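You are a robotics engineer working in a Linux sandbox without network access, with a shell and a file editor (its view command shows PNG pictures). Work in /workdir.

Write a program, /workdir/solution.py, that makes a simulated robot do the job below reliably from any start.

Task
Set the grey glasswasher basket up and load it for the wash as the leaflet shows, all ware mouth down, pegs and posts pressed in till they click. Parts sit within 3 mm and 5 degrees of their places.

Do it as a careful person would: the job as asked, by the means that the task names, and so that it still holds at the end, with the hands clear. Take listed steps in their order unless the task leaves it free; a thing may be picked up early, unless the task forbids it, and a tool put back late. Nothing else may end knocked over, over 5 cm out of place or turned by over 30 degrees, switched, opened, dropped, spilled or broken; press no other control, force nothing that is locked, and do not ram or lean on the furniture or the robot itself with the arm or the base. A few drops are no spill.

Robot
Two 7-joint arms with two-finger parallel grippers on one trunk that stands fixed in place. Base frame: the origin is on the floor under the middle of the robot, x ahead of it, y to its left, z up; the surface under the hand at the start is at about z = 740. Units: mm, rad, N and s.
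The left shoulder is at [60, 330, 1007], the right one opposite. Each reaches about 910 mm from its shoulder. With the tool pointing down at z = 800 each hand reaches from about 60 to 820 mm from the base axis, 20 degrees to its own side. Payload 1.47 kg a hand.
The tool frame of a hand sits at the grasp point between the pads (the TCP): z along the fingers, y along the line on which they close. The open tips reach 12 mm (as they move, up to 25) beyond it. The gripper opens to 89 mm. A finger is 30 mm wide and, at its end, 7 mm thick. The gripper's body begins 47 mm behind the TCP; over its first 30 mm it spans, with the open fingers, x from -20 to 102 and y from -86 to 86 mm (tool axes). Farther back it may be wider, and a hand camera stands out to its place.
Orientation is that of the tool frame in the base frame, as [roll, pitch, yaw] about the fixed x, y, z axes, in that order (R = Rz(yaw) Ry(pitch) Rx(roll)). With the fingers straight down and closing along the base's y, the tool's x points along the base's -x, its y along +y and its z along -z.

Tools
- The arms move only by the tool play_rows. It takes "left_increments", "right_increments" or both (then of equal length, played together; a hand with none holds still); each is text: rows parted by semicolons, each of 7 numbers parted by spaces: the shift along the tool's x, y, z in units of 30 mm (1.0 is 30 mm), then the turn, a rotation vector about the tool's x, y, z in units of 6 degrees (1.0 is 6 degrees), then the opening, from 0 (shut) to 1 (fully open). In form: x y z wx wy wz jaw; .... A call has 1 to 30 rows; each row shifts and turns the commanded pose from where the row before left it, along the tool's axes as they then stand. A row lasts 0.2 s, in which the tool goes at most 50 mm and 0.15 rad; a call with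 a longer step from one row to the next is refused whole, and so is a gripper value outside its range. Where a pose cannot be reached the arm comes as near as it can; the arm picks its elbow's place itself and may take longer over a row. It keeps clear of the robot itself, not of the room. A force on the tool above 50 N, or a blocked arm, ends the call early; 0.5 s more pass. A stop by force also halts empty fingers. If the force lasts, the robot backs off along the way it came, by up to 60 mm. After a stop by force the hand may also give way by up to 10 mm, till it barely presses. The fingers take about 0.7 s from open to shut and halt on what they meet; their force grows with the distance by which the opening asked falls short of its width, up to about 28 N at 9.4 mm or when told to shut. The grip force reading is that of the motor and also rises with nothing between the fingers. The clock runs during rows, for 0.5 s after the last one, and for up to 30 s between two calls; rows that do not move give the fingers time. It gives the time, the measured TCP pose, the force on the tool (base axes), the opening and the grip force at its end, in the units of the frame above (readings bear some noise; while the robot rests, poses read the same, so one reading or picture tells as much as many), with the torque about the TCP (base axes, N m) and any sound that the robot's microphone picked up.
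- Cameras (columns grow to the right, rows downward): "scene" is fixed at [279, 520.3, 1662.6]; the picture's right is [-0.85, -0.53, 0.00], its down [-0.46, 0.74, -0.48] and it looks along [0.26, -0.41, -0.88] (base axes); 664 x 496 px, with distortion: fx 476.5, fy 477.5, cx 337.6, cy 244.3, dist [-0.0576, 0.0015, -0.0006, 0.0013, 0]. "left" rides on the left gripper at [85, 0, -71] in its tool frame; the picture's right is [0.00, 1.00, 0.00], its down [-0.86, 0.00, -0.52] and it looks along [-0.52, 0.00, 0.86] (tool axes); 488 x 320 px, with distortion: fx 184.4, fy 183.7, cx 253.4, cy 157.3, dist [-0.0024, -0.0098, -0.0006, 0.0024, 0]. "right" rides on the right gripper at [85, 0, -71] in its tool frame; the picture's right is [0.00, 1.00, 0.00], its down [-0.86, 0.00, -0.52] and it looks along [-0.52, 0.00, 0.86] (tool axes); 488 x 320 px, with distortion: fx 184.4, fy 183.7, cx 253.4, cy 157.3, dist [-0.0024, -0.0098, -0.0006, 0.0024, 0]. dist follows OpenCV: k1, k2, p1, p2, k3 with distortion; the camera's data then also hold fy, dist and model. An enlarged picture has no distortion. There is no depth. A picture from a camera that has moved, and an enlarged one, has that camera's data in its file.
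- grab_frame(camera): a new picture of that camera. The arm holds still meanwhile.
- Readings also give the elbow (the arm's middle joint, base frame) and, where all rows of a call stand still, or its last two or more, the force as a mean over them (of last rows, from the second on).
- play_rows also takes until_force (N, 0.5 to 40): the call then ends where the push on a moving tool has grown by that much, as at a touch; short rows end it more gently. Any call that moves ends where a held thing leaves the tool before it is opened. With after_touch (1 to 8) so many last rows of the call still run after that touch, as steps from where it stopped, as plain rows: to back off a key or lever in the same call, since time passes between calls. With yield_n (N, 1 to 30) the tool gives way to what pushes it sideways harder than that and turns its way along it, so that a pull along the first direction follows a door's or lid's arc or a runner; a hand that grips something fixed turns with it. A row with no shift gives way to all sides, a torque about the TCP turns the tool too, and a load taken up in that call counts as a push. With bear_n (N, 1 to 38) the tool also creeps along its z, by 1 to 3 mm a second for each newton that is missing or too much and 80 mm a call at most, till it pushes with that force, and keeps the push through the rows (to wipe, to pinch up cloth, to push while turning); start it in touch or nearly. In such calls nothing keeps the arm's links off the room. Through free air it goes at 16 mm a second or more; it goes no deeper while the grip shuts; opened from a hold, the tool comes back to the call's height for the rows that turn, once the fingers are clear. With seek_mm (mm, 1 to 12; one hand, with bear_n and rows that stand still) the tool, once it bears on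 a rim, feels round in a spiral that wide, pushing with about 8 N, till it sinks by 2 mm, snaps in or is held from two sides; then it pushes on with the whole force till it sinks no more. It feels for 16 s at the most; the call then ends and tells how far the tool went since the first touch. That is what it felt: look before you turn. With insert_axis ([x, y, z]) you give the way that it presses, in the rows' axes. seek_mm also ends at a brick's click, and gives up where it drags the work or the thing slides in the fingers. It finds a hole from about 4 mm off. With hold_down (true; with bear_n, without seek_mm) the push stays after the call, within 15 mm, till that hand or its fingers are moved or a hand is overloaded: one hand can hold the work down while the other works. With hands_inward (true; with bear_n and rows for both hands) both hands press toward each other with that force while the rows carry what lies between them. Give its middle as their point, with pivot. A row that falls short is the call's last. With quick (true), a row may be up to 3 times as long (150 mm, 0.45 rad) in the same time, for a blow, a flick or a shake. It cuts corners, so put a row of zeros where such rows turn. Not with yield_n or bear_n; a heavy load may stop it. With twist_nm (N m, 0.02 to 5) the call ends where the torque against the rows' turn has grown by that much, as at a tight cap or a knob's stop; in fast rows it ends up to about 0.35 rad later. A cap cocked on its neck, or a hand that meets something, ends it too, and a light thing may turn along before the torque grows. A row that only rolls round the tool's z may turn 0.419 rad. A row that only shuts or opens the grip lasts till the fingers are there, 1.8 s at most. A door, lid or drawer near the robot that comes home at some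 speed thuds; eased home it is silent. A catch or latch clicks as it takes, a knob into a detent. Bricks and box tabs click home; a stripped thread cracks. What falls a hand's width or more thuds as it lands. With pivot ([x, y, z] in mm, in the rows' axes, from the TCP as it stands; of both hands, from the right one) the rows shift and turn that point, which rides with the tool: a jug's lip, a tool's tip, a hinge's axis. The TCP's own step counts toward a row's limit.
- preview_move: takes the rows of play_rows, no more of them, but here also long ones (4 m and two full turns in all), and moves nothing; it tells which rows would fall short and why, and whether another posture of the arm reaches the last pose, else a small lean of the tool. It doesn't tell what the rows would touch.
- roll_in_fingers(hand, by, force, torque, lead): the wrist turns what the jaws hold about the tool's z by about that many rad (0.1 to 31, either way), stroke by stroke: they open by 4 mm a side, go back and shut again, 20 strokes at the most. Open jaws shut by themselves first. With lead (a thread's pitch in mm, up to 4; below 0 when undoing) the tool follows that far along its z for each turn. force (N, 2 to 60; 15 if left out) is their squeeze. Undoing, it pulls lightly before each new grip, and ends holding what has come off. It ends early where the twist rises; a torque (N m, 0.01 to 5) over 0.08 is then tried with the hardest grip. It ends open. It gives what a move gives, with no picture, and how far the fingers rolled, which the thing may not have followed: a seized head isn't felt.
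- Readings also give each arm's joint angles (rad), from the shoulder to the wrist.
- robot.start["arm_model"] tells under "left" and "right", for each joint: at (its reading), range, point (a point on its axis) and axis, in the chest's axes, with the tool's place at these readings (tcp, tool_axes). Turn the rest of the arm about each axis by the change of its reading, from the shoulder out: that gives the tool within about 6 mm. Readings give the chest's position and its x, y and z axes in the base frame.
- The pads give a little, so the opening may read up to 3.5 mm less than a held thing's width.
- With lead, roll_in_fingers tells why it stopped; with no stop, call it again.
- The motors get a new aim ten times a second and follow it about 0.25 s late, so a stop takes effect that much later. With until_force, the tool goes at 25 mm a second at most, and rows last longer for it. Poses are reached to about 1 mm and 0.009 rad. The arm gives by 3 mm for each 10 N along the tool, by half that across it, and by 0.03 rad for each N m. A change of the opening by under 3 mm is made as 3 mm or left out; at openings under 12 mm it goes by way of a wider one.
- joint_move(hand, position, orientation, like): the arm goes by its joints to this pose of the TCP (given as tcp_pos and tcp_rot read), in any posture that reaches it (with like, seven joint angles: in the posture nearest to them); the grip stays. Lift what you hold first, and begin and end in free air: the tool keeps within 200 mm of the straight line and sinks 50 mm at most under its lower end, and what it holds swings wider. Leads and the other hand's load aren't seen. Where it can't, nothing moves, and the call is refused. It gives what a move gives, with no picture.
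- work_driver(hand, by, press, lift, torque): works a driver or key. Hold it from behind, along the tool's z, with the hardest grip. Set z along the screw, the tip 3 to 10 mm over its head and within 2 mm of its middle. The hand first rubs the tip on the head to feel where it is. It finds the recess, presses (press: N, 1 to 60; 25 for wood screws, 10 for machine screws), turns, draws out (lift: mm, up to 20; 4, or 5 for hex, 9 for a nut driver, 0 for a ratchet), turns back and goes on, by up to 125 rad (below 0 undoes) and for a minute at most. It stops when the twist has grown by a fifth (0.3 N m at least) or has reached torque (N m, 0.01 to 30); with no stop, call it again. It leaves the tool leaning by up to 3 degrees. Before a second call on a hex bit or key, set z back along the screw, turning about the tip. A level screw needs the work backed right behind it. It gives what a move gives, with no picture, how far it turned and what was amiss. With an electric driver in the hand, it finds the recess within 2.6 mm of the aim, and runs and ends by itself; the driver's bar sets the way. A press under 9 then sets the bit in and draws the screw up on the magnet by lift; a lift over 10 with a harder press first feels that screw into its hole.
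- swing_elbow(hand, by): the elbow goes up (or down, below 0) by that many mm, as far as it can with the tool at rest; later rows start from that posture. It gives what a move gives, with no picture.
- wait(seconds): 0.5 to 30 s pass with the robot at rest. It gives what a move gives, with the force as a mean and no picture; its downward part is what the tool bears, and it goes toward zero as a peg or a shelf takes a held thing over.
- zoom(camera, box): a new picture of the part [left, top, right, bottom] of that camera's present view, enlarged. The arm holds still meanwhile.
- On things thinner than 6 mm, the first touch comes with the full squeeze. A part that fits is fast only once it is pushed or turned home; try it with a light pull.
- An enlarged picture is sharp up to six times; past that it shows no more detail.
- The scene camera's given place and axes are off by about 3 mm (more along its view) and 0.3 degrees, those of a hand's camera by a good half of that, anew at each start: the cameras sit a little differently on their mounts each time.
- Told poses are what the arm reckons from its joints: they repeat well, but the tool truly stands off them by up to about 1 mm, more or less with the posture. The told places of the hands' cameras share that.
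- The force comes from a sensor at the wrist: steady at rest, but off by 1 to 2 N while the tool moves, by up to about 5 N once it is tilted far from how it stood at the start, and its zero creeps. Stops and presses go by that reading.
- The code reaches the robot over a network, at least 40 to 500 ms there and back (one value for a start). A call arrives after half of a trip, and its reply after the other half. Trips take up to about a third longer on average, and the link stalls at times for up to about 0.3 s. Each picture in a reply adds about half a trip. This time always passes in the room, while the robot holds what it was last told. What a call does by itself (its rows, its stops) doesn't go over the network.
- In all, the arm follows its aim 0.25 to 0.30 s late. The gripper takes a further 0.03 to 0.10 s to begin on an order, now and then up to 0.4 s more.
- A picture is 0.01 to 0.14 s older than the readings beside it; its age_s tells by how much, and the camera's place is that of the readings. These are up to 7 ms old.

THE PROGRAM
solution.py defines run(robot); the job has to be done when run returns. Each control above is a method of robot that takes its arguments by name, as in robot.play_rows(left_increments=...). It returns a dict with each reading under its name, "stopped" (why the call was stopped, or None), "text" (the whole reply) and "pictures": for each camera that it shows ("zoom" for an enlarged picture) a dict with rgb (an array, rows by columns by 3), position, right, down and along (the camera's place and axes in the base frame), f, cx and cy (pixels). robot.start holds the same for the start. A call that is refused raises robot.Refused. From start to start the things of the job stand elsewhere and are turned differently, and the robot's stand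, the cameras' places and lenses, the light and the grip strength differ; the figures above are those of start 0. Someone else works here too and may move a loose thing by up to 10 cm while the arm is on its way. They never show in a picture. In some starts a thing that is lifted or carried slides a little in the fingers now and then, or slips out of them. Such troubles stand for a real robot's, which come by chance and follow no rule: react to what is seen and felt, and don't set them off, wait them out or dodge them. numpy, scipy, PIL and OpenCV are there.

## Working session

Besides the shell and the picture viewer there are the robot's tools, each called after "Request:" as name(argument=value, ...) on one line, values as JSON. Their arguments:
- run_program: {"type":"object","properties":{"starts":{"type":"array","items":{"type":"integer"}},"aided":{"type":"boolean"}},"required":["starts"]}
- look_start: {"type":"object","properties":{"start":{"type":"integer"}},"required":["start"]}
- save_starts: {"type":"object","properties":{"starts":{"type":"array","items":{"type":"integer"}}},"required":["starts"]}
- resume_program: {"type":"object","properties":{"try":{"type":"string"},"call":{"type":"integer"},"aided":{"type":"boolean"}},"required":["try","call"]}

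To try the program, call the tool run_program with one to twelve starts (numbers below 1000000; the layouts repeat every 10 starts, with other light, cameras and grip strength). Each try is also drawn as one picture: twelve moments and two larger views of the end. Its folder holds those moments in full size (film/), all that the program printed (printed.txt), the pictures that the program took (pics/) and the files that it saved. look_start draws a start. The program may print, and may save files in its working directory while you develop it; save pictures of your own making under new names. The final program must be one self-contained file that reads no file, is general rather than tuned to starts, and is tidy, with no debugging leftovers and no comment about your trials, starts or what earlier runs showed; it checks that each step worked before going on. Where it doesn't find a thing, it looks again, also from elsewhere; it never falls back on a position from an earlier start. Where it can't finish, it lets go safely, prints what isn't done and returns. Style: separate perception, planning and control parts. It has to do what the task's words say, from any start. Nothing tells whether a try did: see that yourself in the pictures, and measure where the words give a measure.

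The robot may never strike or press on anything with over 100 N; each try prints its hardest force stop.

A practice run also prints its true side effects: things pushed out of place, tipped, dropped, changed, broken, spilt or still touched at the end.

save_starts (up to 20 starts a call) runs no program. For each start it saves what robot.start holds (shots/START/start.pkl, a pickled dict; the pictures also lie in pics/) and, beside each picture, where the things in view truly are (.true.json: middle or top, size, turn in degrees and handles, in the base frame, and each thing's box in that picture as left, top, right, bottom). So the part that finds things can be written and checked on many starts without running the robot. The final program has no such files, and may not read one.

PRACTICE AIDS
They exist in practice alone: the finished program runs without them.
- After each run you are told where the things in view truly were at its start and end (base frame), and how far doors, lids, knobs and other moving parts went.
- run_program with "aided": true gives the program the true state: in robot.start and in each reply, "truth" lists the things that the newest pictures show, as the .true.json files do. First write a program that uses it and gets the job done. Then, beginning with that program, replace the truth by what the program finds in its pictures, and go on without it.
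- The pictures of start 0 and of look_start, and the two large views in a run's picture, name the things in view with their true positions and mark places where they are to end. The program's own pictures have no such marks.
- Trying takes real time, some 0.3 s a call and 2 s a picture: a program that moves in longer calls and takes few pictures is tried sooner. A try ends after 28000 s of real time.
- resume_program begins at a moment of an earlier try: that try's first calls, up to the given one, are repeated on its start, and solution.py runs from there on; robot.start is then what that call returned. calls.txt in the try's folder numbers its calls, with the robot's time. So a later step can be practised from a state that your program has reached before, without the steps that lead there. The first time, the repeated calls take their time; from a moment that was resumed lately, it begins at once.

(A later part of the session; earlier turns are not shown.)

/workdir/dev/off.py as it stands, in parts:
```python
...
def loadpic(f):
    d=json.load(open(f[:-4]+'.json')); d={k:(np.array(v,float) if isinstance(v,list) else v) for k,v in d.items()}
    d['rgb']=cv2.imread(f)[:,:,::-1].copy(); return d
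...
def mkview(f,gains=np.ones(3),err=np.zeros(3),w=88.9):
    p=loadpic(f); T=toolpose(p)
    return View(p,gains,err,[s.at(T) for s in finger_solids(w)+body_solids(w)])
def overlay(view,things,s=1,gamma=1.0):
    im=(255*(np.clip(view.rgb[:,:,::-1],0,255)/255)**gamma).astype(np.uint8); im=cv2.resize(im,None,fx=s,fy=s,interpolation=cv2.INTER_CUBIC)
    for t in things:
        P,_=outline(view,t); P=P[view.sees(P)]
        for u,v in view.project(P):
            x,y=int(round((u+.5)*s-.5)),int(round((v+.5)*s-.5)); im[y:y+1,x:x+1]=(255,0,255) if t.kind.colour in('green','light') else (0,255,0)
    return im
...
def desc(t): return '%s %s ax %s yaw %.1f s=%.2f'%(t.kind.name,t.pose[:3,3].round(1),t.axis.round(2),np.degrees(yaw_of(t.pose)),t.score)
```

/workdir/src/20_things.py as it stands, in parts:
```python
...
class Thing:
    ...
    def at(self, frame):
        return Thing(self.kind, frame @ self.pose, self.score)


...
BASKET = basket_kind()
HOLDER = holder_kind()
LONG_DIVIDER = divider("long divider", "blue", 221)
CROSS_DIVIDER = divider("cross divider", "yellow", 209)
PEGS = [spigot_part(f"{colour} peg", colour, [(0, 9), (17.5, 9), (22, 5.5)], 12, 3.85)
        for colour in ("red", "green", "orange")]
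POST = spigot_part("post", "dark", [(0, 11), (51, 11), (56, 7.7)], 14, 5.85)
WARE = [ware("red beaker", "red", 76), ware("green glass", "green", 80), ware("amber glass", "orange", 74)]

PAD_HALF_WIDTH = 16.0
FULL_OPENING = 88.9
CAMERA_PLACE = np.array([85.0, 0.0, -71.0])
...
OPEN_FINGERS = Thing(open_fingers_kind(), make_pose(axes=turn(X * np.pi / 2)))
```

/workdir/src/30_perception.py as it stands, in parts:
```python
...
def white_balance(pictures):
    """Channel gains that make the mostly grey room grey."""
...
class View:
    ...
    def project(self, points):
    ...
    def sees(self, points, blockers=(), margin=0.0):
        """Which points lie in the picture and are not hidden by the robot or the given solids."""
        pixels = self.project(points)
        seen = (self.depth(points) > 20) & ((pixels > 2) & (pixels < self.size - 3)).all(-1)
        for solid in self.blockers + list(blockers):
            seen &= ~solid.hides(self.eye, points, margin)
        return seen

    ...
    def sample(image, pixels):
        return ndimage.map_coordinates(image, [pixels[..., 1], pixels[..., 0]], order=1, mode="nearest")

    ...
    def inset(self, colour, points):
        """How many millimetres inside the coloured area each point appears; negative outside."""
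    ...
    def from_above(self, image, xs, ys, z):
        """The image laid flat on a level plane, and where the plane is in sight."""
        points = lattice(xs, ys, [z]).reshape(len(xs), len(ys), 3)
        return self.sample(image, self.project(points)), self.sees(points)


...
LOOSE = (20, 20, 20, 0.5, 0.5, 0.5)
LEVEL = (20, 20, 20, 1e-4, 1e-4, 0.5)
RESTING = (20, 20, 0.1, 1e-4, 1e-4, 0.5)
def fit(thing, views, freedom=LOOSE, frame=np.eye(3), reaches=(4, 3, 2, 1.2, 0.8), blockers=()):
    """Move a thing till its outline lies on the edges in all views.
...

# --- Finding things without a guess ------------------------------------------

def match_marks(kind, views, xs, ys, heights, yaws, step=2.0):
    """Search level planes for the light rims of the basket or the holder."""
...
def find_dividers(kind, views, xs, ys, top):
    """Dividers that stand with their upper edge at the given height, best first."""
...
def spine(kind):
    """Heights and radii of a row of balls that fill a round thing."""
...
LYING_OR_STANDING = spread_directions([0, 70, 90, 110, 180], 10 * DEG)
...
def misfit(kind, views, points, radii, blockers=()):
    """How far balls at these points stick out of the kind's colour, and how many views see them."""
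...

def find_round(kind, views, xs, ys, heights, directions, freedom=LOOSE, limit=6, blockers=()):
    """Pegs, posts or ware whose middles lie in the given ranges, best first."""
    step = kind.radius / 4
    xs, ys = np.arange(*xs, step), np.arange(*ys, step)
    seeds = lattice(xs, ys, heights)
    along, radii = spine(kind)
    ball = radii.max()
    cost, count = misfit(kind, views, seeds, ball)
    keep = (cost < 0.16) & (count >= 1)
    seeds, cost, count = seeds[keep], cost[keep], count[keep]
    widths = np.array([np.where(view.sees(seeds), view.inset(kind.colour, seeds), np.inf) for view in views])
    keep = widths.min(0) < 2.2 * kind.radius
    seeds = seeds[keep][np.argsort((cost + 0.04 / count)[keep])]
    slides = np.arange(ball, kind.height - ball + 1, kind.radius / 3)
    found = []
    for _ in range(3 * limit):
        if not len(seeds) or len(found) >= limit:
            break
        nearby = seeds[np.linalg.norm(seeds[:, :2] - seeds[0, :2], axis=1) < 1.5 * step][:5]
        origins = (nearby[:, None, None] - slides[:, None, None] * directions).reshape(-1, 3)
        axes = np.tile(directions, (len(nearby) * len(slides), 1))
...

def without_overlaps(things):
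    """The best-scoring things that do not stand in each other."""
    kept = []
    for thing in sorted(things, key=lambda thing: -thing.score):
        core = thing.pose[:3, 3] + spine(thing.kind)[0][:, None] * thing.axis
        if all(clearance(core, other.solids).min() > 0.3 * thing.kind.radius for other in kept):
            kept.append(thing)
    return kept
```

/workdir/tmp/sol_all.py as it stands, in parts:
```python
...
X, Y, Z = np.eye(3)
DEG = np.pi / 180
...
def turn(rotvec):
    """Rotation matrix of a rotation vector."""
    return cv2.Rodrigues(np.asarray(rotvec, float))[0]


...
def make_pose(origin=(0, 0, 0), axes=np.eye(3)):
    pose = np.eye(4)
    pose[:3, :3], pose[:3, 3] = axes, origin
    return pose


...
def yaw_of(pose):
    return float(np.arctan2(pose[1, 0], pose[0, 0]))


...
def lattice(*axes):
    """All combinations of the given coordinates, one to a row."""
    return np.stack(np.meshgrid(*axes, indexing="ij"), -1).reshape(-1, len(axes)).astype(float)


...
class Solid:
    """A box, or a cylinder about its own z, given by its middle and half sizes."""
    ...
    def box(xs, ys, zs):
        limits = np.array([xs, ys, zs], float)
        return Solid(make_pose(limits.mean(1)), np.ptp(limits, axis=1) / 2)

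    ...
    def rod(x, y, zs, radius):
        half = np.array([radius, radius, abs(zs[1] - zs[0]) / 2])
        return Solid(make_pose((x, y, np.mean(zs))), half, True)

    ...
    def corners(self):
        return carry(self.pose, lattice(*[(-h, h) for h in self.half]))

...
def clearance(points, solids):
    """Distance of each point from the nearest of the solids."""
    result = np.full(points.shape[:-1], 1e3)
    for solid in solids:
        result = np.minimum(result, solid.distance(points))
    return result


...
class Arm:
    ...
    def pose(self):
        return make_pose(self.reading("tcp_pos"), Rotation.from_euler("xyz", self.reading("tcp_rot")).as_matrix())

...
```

View /workdir/tmp/a.png

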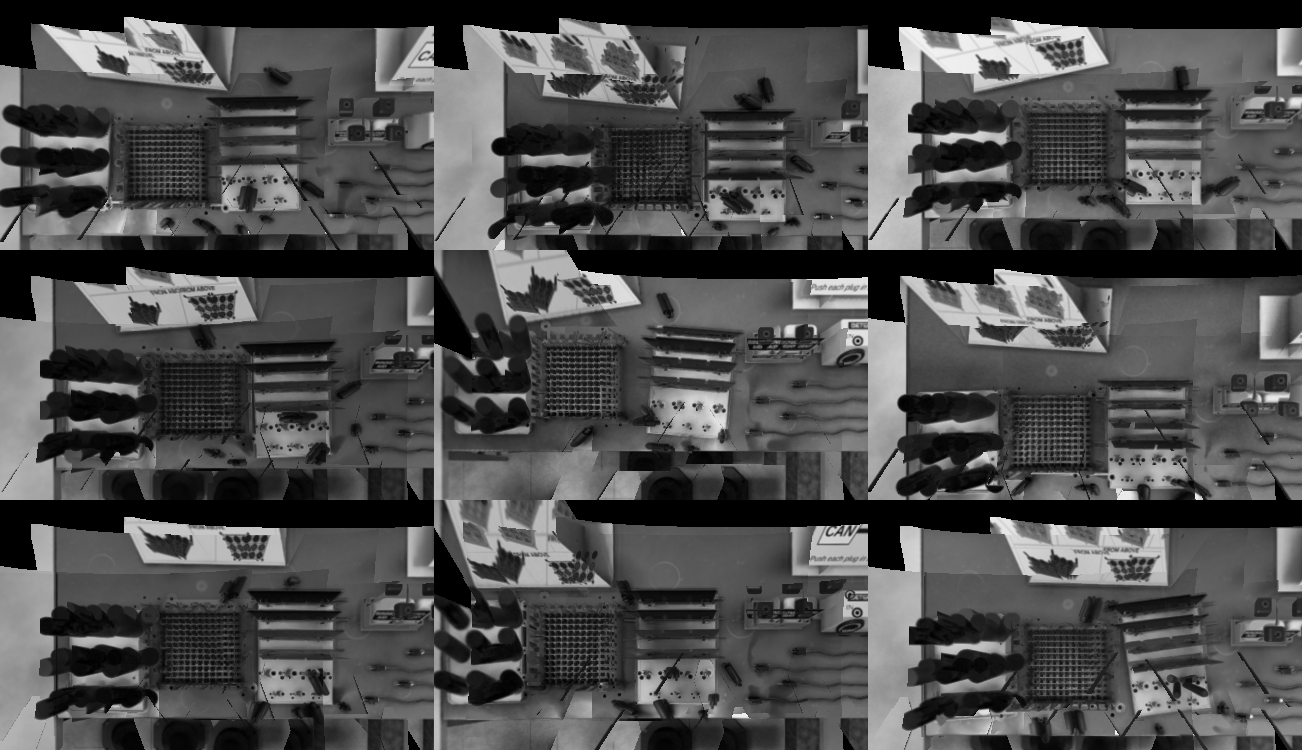

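```bash
cd /workdir && python - <<'E'
s=open('src/30_perception.py').read()
s=s.replace('''def find_round(kind, views, xs, ys, heights, directions, freedom=LOOSE, limit=6, blockers=()):
    """Pegs, posts or ware whose middles lie in the given ranges, best first."""
    step = kind.radius / 4
    xs, ys = np.arange(*xs, step), np.arange(*ys, step)
    seeds = lattice(xs, ys, heights)
    along, radii = spine(kind)
    ball = radii.max()
    cost, count = misfit(kind, views, seeds, ball)
    keep = (cost < 0.16) & (count >= 1)
    seeds, cost, count = seeds[keep], cost[keep], count[keep]
    widths = np.array([np.where(view.sees(seeds), view.inset(kind.colour, seeds), np.inf) for view in views])
    keep = widths.min(0) < 2.2 * kind.radius
''','''def find_round(kind, views, xs, ys, heights, directions, freedom=LOOSE, limit=6, blockers=(), taken=()):
    """Pegs, posts or ware with their middles in the given ranges and outside the taken solids, best first."""
    step = kind.radius / 4
    seeds = lattice(np.arange(*xs, step), np.arange(*ys, step), heights)
    along, radii = spine(kind)
    ball = radii.max()
    near = np.zeros(len(seeds), bool)
    for view in views:
        near |= view.inset(kind.colour, seeds) > 0.4 * ball
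    seeds = seeds[near]
    cost, count = misfit(kind, views, seeds, ball) if len(seeds) else (np.zeros(0), np.zeros(0))
    keep = (cost < 0.16) & (count >= 1) & (clearance(seeds, taken) > 0.4 * ball)
    if not keep.any():
        return []
    seeds, cost, count = seeds[keep], cost[keep], count[keep]
    widths = np.array([np.where(view.sees(seeds), view.inset(kind.colour, seeds), np.inf) for view in views])
    keep = widths.min(0) < 2.2 * kind.radius
''')
s=s.replace('''def without_overlaps(things):''','''def find_leaflet(views, xs, ys, table):
    """The leaflet as a leaning slab, from the bright edge along its foot."""
    xs, ys = np.arange(*xs, 3.0), np.arange(*ys, 3.0)
    steps = []
    for view in views:
        flat, seen = view.from_above(view.light, xs, ys, table)
        steps.append(np.where(seen[:-3] & seen[3:], flat[3:] - flat[:-3], np.inf))
    step = np.min(steps, 0)
    cells = np.argwhere((step > 0.25) & np.isfinite(step))
    points = np.column_stack([xs[cells[:, 0]] + 4.5, ys[cells[:, 1]], np.full(len(cells), table)])
    best = (200, None)
    for yaw in np.arange(-25, 25.1, 1.0) * DEG:
        local = points @ turn(Z * yaw)
        counts, ahead, aside = np.histogram2d(local[:, 0], local[:, 1], [np.arange(0, 1500, 3), np.arange(-900, 900, 5)])
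        counts = ndimage.uniform_filter(counts, (3, LEAFLET_WIDTH // 5)) * 3 * (LEAFLET_WIDTH // 5)
        i, j = np.unravel_index(counts.argmax(), counts.shape)
        if counts[i, j] > best[0]:
            best = (counts[i, j], make_pose(turn(Z * yaw) @ (ahead[i], aside[j], table), turn(Z * yaw)))
    if best[1] is None:
        return []
    slab = Solid.box((-3, 60), (-LEAFLET_WIDTH / 2 - 10, LEAFLET_WIDTH / 2 + 10), (0, 310))
    return [slab.at(best[1] @ make_pose(axes=turn(Y * LEAFLET_LEAN)))]


def find_clutter(views, xs, ys, table, known):
    """Pillars under every coloured thing that the known solids don't explain: plugs, hoses, canisters."""
    xs, ys, zs = np.arange(*xs, 6.0), np.arange(*ys, 6.0), table + np.arange(6, 150, 8.0)
    points = lattice(xs, ys, zs)
    counts = np.zeros(len(points))
    for view in views:
        seen = view.sees(points)
        keep = ~seen | (view.sample(view.saturation, view.project(points)) > 0.4)
        points, counts = points[keep], (counts + seen)[keep]
    points = points[counts >= 3]
    points = points[clearance(points, known) > 25]
    pillars = []
    while len(points):
        x, y, top = points[points[:, 2].argmax()]
        radius = 50 if top > table + 70 else 10
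        pillars.append(Solid.rod(x, y, (table, top + 4), radius))
        points = points[np.hypot(points[:, 0] - x, points[:, 1] - y) > 0.6 * radius + 4]
    return pillars


def without_overlaps(things):''')
s=s.replace('''# --- Finding things without a guess''','''SHIFT_ONLY = (10, 10, 10, 1e-5, 1e-5, 1e-5)


def measure_mount(view, tool):
    """How far the camera stands off its told place, in its own axes, judged by the open fingers."""
    told = OPEN_FINGERS.at(tool)
    view.blockers = []
    seen = fit(told, [view], SHIFT_ONLY, reaches=(4, 3, 2, 1.2, 0.8, 0.6))
    return view.axes @ (told.pose - seen.pose)[:3, 3] if seen.score > 0.75 else None


def register(view, landmark, blockers):
    """Shift the view so that it agrees with the landmark; tells whether the landmark is there."""
    seen = fit(landmark, [view], (2, 2, 0.7, 1e-5, 1e-5, 1e-5), view.axes.T, (3, 2, 1.2, 0.8), blockers)
    shift = (landmark.pose - seen.pose)[:3, 3]
    if seen.score < 0.55 or np.linalg.norm(shift) > 3.5:
        return False
    view.eye = view.eye + shift
    return True


# --- Finding things without a guess''')
open('src/30_perception.py','w').write(s)
s=open('src/20_things.py').read()
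s=s.replace('''PAD_HALF_WIDTH = 16.0
''','''LEAFLET_WIDTH = 425
LEAFLET_LEAN = 18 * DEG

PAD_HALF_WIDTH = 16.0
''')
open('src/20_things.py','w').write(s)
E
cat > tmp/t2.py <<'E'
import sys; sys.path.insert(0,'dev')
from off import *
ims=[]; out={}
for i in map(int,sys.argv[1:]):
    fr=sorted(glob.glob(f'runs/006_start{i}/pics/*_right.png'))[1:]; fl=sorted(glob.glob(f'runs/006_start{i}/pics/*_left.png'))[1:]
    gr=white_balance([loadpic(f) for f in fr]); gl=white_balance([loadpic(f) for f in fl])
    V=[mkview(f,gr) for f in fr]+[mkview(f,gl) for f in fl]
    t0=time.time()
    b=match_marks(BASKET,[V[1],V[5]],(450,750),(-200,250),[790],np.arange(-4,5,2)*DEG)
    b=fit(b,V,LEVEL,reaches=(5,4,3,2,1.5)); c=b.pose[:3,3]
    D=[t for k in (LONG_DIVIDER,CROSS_DIVIDER) for t in find_dividers(k,V[:4],(450,850),(-550,0),b.pose[2,3]+4)]
    L=find_leaflet(V,(c[0]+130,c[0]+400),(c[1]-450,c[1]+450),740)
    d0=min(D,key=lambda t:t.pose[0,3]); yaw=(yaw_of(d0.pose))%np.pi-np.pi/2
    h=fit(Thing(HOLDER,make_pose(d0.pose[:3,3]*(1,1,0)+(0,0,748),turn(Z*yaw))),V[:4],RESTING,reaches=(4,3,2,1.5))
    h2=match_marks(HOLDER,V[:4],(c[0]-150,c[0]+100),(c[1]-420,c[1]-200),[748],np.arange(-12,13,2)*DEG); h2=fit(h2,V[:4],RESTING,reaches=(4,3,2,1.5))
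    print(i,desc(h),desc(h2), L and (L[0].corners()[[0,2]].round(0).tolist()))
    blk=[s for t in D+[b] for s in t.solids]
    T=[]
    inside=Solid.box((-110,110),(-116,116),(-50,0)).at(b.pose)
    for k in PEGS+[POST]:
        F=find_round(k,V[:4],(c[0]-260,c[0]+330),(c[1]-560,c[1]+110),[750,758,766],LYING_OR_STANDING,blockers=blk,limit=8,taken=[inside]+L)
        for t in F: print('  ',desc(t))
        T+=F
    W=[t for k in WARE for t in find_round(k,V[4:]+V[2:3],(c[0]-200,c[0]+150),(c[1]+130,c[1]+450),[744+38],Z[None],RESTING,limit=5)]
    print('  ',[(t.kind.colour[0],*t.pose[:3,3].round().tolist(),round(float(t.score),2)) for t in W])
    C=find_clutter(V[:4],(c[0]-260,c[0]+330),(c[1]-680,c[1]-330),740,[s for t in D+[t for t in T if t.score>.8] for s in t.solids])
    print('  clutter',len(C),[(s.pose[:2,3].round().tolist(),s.pose[2,3]+s.half[2]) for s in C if s.half[0]>20],round(time.time()-t0,1))
    ims+=[overlay(V[1],T+D+[h],1,0.8),overlay(V[3],T+D+[h],1,0.8)]
    pickle.dump(dict(b=b.pose,h=h.pose,L=L,C=C,T=[(t.kind.name,t.pose,t.score) for t in T+D+W]),open(f'tmp/lay{i}.pkl','wb'))
E
export OMP_NUM_THREADS=1; (python tmp/t2.py 0 1 2 3 4 > tmp/o1.txt &  python tmp/t2.py 5 6 7 8 9 > tmp/o2.txt; wait); cat tmp/o1.txt tmp/o2.txt | sed 's/yaw [-0-9.]* s=/s=/'
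```

```text
0 holder [ 570.6 -173.7  748. ] ax [0. 0. 1.] s=0.55 holder [ 570.6 -173.7  748. ] ax [0. 0. 1.] yaw 0.9 s=0.55 [[775.0, -94.0, 741.0], [821.0, 349.0, 741.0]]
   red peg [379.2 102.4 744.1] ax [ 0.75 -0.64  0.15] s=0.97
   red peg [ 410.2 -403.5  763.4] ax [-0.04  0.08 -1.  ] s=0.73
   green peg [ 359.6 -116.5  744.6] ax [0.98 0.19 0.08] s=0.87
   orange peg [ 398.7 -200.5  745.9] ax [0.14 0.97 0.18] s=0.96
   post [ 438.5 -138.2  758.1] ax [ 0.98 -0.18 -0.01] s=0.95
   post [ 829.6 -208.   753.1] ax [-0.55 -0.83  0.01] s=0.86
   post [361.7 -34.8 744.6] ax [ 0.55  0.83 -0.01] s=0.75
   post [ 337.2 -333.   788.9] ax [-0.02 -0.88 -0.48] s=0.41
   post [ 327.1 -222.5  750.1] ax [0.12 0.99 0.05] s=0.41
   post [ 353.  -199.4  768.7] ax [-0.27 -0.96 -0.11] s=0.40
   [('r', 660.0, 302.0, 755.0, 0.45), ('r', 471.0, 388.0, 755.0, 0.4), ('g', 563.0, 304.0, 755.0, 0.43), ('o', 469.0, 308.0, 755.0, 0.42)]
  clutter 33 [([640.0, -412.0], np.float64(886.0)), ([586.0, -232.0], np.float64(862.0)), ([658.0, -442.0], np.float64(854.0)), ([670.0, -244.0], np.float64(838.0))] 13.7
1 holder [ 533.8 -282.7  748. ] ax [ 0. -0.  1.] s=0.62 holder [ 533.8 -282.7  748. ] ax [ 0. -0.  1.] yaw -0.4 s=0.62 [[792.0, -158.0, 741.0], [823.0, 286.0, 741.0]]
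   red peg [ 401.5 -507.9  749.7] ax [-0.01 -0.89 -0.46] s=1.00
   orange peg [ 355.1 -411.1  749.9] ax [-0.5  -0.86  0.06] s=1.00
   post [ 474.  -229.1  751.6] ax [-0.71  0.69 -0.13] s=1.00
   post [ 767.4 -316.4  754.3] ax [-0.78 -0.44  0.44] s=0.85
   post [ 387.7 -282.6  733.6] ax [-0.2  -0.12  0.97] s=0.71
   [('r', 632.0, 194.0, 755.0, 0.44), ('g', 632.0, 272.0, 755.0, 0.45), ('g', 440.0, 354.0, 755.0, 0.44), ('g', 535.0, 195.0, 755.0, 0.42), ('o', 441.0, 193.0, 755.0, 0.61), ('o', 632.0, 352.0, 755.0, 0.43)]
  clutter 105 [([369.0, -372.0], np.float64(886.0)), ([399.0, -498.0], np.float64(886.0)), ([405.0, -462.0], np.float64(886.0)), ([405.0, -426.0], np.float64(886.0)), ([429.0, -558.0], np.float64(886.0)), ([435.0, -522.0], np.float64(886.0)), ([435.0, -486.0], np.float64(886.0)), ([465.0, -468.0], np.float64(886.0)), ([465.0, -432.0], np.float64(886.0)), ([489.0, -510.0], np.float64(886.0)), ([495.0, -552.0], np.float64(886.0)), ([495.0, -348.0], np.float64(886.0)), ([531.0, -594.0], np.float64(886.0)), ([531.0, -354.0], np.float64(886.0)), ([543.0, -648.0], np.float64(886.0)), ([561.0, -528.0], np.float64(886.0)), ([561.0, -474.0], np.float64(886.0)), ([561.0, -336.0], np.float64(886.0)), ([597.0, -348.0], np.float64(886.0)), ([609.0, -576.0], np.float64(886.0)), ([609.0, -504.0], np.float64(886.0)), ([639.0, -594.0], np.float64(886.0)), ([579.0, -558.0], np.float64(878.0)), ([639.0, -528.0], np.float64(878.0)), ([561.0, -678.0], np.float64(870.0)), ([627.0, -330.0], np.float64(870.0)), ([495.0, -618.0], np.float64(862.0)), ([645.0, -630.0], np.float64(862.0)), ([399.0, -540.0], np.float64(854.0)), ([405.0, -672.0], np.float64(854.0)), ([633.0, -366.0], np.float64(854.0)), ([669.0, -552.0], np.float64(854.0)), ([675.0, -648.0], np.float64(846.0)), ([675.0, -612.0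], np.float64(846.0)), ([435.0, -600.0], np.float64(838.0)), ([561.0, -372.0], np.float64(838.0)), ([609.0, -612.0], np.float64(830.0)), ([663.0, -342.0], np.float64(830.0)), ([399.0, -612.0], np.float64(822.0)), ([471.0, -582.0], np.float64(822.0)), ([507.0, -666.0], np.float64(822.0)), ([693.0, -678.0], np.float64(822.0)), ([693.0, -582.0], np.float64(822.0))] 11.7
2 holder [ 532.5 -329.7  748. ] ax [0. 0. 1.] s=0.55 holder [ 532.5 -330.   748. ] ax [0. 0. 1.] yaw 0.0 s=0.54 []
   red peg [ 364.  -414.   751.6] ax [-0.59  0.81  0.05] s=0.98
   red peg [ 405.2 -555.1  757.8] ax [0.17 0.88 0.43] s=0.85
   green peg [ 373.2 -239.9  751.4] ax [-0.22 -0.97 -0.13] s=1.00
   orange peg [ 385.5 -455.4  753.1] ax [ 0.49 -0.87 -0.04] s=0.97
   post [ 753.8 -392.4  752.7] ax [0.95 0.3  0.  ] s=0.99
   post [ 464.4 -274.9  761.6] ax [-0.59 -0.81 -0.01] s=0.92
   post [ 542.3 -508.7  753. ] ax [0.59 0.81 0.01] s=0.86
   post [843.7 -70.7 748.3] ax [-0.55 -0.72  0.43] s=0.55
   post [ 719.8 -348.5  749.1] ax [0.66 0.75 0.08] s=0.53
   [('r', 522.0, 296.0, 755.0, 0.47), ('r', 619.0, 141.0, 755.0, 0.45), ('g', 619.0, 220.0, 755.0, 0.46), ('o', 425.0, 141.0, 746.0, 0.86), ('o', 522.0, 219.0, 755.0, 0.44), ('o', 619.0, 298.0, 755.0, 0.42)]
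  clutter 5 [([563.0, -378.0], np.float64(862.0))] 12.3
3 holder [ 583.7 -282.5  748. ] ax [0. 0. 1.] s=0.43 holder [ 644.6 -313.3  748. ] ax [ 0. -0.  1.] yaw -0.4 s=0.33 [[858.0, -142.0, 741.0], [766.0, 293.0, 741.0]]
   red peg [ 479.7 -409.6  754.2] ax [ 0.73 -0.68  0.07] s=0.86
   red peg [ 455.6 -500.   763.1] ax [-0.04 -0.85 -0.52] s=0.82
   green peg [ 454.  -109.5  764.2] ax [ 0.21  0.43 -0.88] s=0.86
   orange peg [444.6 -61.3 754. ] ax [ 0.73  0.68 -0.07] s=0.98
   post [ 509.8 -478.3  756. ] ax [-0.58  0.82  0.02] s=0.93
   post [ 506.1 -160.3  762.7] ax [-0.45 -0.89 -0.01] s=0.91
   post [ 419.6 -164.6  754.3] ax [0.73 0.68 0.07] s=0.83
   post [ 827.2 -325.6  756.2] ax [-0.99 -0.12  0.02] s=0.71
   [('r', 676.0, 207.0, 755.0, 0.42), ('g', 581.0, 202.0, 755.0, 0.49), ('o', 482.0, 198.0, 755.0, 0.43)]
  clutter 9 [([682.0, -336.0], np.float64(846.0))] 9.2
4 holder [ 579.9 -270.3  748. ] ax [0. 0. 1.] s=0.52 holder [ 579.9 -270.3  748. ] ax [0. 0. 1.] yaw 1.8 s=0.52 [[836.0, -195.0, 741.0], [798.0, 248.0, 741.0]]
   red peg [ 506.6 -456.3  750.8] ax [ 0.99 -0.14  0.  ] s=0.98
   red peg [ 456.8 -508.9  754. ] ax [0.05 0.86 0.5 ] s=0.73
   green peg [448.7 -33.  750.5] ax [-0.57 -0.82  0.03] s=0.99
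   orange peg [ 419.  -113.7  749.9] ax [-0.07  1.    0.05] s=0.96
   post [ 641.4 -452.   752.8] ax [-0.55  0.83  0.01] s=0.98
   post [ 427.5 -326.4  760.4] ax [ 0.79 -0.61 -0.01] s=0.97
   post [ 550.6 -255.3  761.1] ax [-0.   -1.   -0.01] s=0.91
   post [761.9 -15.8 753.5] ax [0.88 0.47 0.01] s=0.89
   [('r', 670.0, 192.0, 755.0, 0.48), ('g', 676.0, 272.0, 755.0, 0.43), ('g', 573.0, 199.0, 755.0, 0.41), ('o', 577.0, 277.0, 755.0, 0.45)]
  clutter 16 [] 17.6
5 holder [ 638.6 -170.5  748. ] ax [0. 0. 1.] s=0.59 holder [ 638.6 -170.5  748. ] ax [0. 0. 1.] yaw -4.7 s=0.59 [[891.0, -44.0, 741.0], [821.0, 396.0, 741.0]]
   red peg [570.8 -44.2 755.8] ax [-0.78 -0.62  0.02] s=0.87
   red peg [ 506.8 -358.5  757.7] ax [ 0.02 -0.17 -0.99] s=0.75
   green peg [ 457.1 -180.   747.9] ax [-0.07  1.    0.03] s=0.92
   orange peg [ 502.4 -268.4  757. ] ax [-0.99  0.16 -0.02] s=0.89
   post [ 855.7 -106.2  752. ] ax [ 0.92  0.4  -0.01] s=0.99
   post [540.5 -61.3 762.5] ax [-0.09  0.96 -0.27] s=0.90
   post [ 459.7 -105.8  750.7] ax [ 0.08  1.   -0.02] s=0.88
   post [494.4 125.8 771.1] ax [-0.36  0.8  -0.48] s=0.71
   post [748.   78.8 742.2] ax [-0.02 -1.    0.06] s=0.59
   post [480.3 148.6 738.9] ax [ 0.66 -0.7   0.25] s=0.56
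   [('r', 652.0, 498.0, 736.0, 0.77), ('r', 548.0, 410.0, 755.0, 0.42), ('g', 549.0, 485.0, 755.0, 0.49), ('g', 644.0, 331.0, 755.0, 0.43), ('o', 548.0, 331.0, 755.0, 0.44)]
  clutter 31 [([535.0, -433.0], np.float64(838.0)), ([607.0, -463.0], np.float64(838.0)), ([721.0, -217.0], np.float64(838.0)), ([571.0, -505.0], np.float64(830.0)), ([715.0, -463.0], np.float64(830.0)), ([715.0, -367.0], np.float64(830.0)), ([727.0, -181.0], np.float64(830.0))] 13.5
6 holder [ 482.8 -234.1  748. ] ax [ 0. -0.  1.] s=0.49 holder [ 482.8 -234.   748. ] ax [ 0. -0.  1.] yaw -0.1 s=0.49 [[737.0, -134.0, 741.0], [768.0, 310.0, 741.0]]
   red peg [ 357.3 -332.1  762.8] ax [0.56 0.8  0.23] s=1.00
   red peg [ 354.6 -466.8  752.4] ax [0.23 0.91 0.33] s=0.73
   green peg [329.4 -71.6 745.8] ax [ 0.9   0.44 -0.03] s=0.94
   orange peg [341.3 -34.3 746.9] ax [-0.01 -0.98  0.19] s=0.86
   post [ 297.  -221.7  745. ] ax [0.97 0.15 0.21] s=1.00
   post [ 319.3 -346.3  752.5] ax [-0.72  0.68  0.15] s=0.64
   post [ 257.6 -128.2  743.5] ax [ 0.77 -0.52  0.36] s=0.62
   []
  clutter 14 [([599.0, -467.0], np.float64(862.0)), ([599.0, -503.0], np.float64(830.0))] 11.6
7 holder [ 585.2 -280.6  748. ] ax [0. 0. 1.] s=0.57 holder [ 585.2 -280.6  748. ] ax [0. 0. 1.] yaw -0.3 s=0.57 [[851.0, -267.0, 741.0], [858.0, 178.0, 741.0]]
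   red peg [ 406.7 -284.4  749.8] ax [ 0.96  0.29 -0.07] s=0.98
   red peg [ 454.6 -499.4  755.4] ax [-0.04 -0.87 -0.49] s=0.80
   red peg [ 410.9 -291.1  769.8] ax [0.91 0.1  0.4 ] s=0.70
   green peg [ 796.4 -271.6  748.3] ax [0.19 0.98 0.01] s=0.95
   orange peg [ 438.3 -418.5  749.2] ax [-0.47 -0.88  0.01] s=0.96
   post [ 528.  -334.   758.5] ax [-0.89 -0.45  0.01] s=0.92
   post [752.4 -79.9 752.5] ax [ 0.88 -0.47 -0.01] s=0.86
   post [ 396.4 -157.8  750.8] ax [ 0.92 -0.36  0.17] s=0.82
   post [ 392.5 -338.3  748.9] ax [0.9  0.43 0.11] s=0.62
   [('r', 662.0, 191.0, 755.0, 0.47), ('o', 468.0, 192.0, 755.0, 0.47), ('o', 565.0, 269.0, 755.0, 0.41)]
  clutter 13 [] 11.6
8 holder [ 585.7 -128.7  748. ] ax [ 0. -0.  1.] s=0.51 holder [ 585.8 -128.4  748. ] ax [ 0. -0.  1.] yaw 0.2 s=0.51 [[783.0, 62.0, 741.0], [783.0, 508.0, 741.0]]
   red peg [ 457.3 -358.9  757.6] ax [-0.09 -0.08 -0.99] s=0.72
   red peg [ 526.2 -121.8  758.7] ax [1.   0.02 0.02] s=0.71
   green peg [ 449.4 -238.9  758.2] ax [ 1.   -0.05 -0.01] s=0.94
   orange peg [ 404.3 -211.8  751.3] ax [ 0.9   0.43 -0.01] s=0.93
   post [ 511.2 -300.5  753.1] ax [0.84 0.55 0.  ] s=0.92
   post [ 402.4 -107.2  753.2] ax [0.93 0.32 0.19] s=0.91
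   post [442.   34.  752.5] ax [-0.48 -0.88  0.01] s=0.90
   post [748.    7.6 753.2] ax [ 0.94  0.35 -0.02] s=0.86
   post [700.7  81.9 747.8] ax [-0.06 -1.   -0.06] s=0.57
   [('r', 584.0, 511.0, 755.0, 0.48), ('g', 681.0, 438.0, 755.0, 0.46), ('g', 494.0, 524.0, 755.0, 0.41), ('o', 681.0, 512.0, 755.0, 0.67), ('o', 496.0, 353.0, 755.0, 0.45)]
  clutter 34 [([525.0, -388.0], np.float64(878.0)), ([687.0, -460.0], np.float64(870.0)), ([687.0, -382.0], np.float64(862.0)), ([597.0, -184.0], np.float64(854.0)), ([681.0, -202.0], np.float64(846.0)), ([495.0, -442.0], np.float64(838.0)), ([531.0, -436.0], np.float64(838.0)), ([723.0, -388.0], np.float64(830.0)), ([723.0, -478.0], np.float64(822.0))] 12.1
9 holder [ 561.3 -291.7  748. ] ax [0. 0. 1.] s=0.40 holder [ 617.3 -246.3  748. ] ax [ 0. -0.  1.] yaw 10.7 s=0.29 [[790.0, -316.0, 741.0], [798.0, 129.0, 741.0]]
   red peg [ 722.8 -122.1  753.6] ax [ 0.61 -0.79  0.01] s=0.84
   red peg [ 407.5 -499.9  763.2] ax [-0.09 -0.87 -0.49] s=0.78
   green peg [ 372.3 -260.   756.8] ax [-0.91 -0.39 -0.11] s=1.00
   orange peg [ 439.2 -449.9  756.5] ax [-1.   -0.03 -0.  ] s=0.99
   post [366.5 -25.7 755.6] ax [ 0.98  0.18 -0.01] s=0.89
   post [344.5  69.8 757.1] ax [ 0.78 -0.58  0.25] s=0.54
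   post [ 328.7 -347.4  776.5] ax [-0.36  0.65 -0.66] s=0.53
   post [695.2 -74.9 766.4] ax [ 0.95  0.02 -0.3 ] s=0.50
   post [ 343.7 -188.1  764.5] ax [ 0.09 -0.96  0.26] s=0.46
   [('r', 651.0, 200.0, 755.0, 0.42), ('g', 552.0, 198.0, 755.0, 0.41), ('o', 455.0, 192.0, 755.0, 0.45)]
  clutter 10 [] 22.0
```

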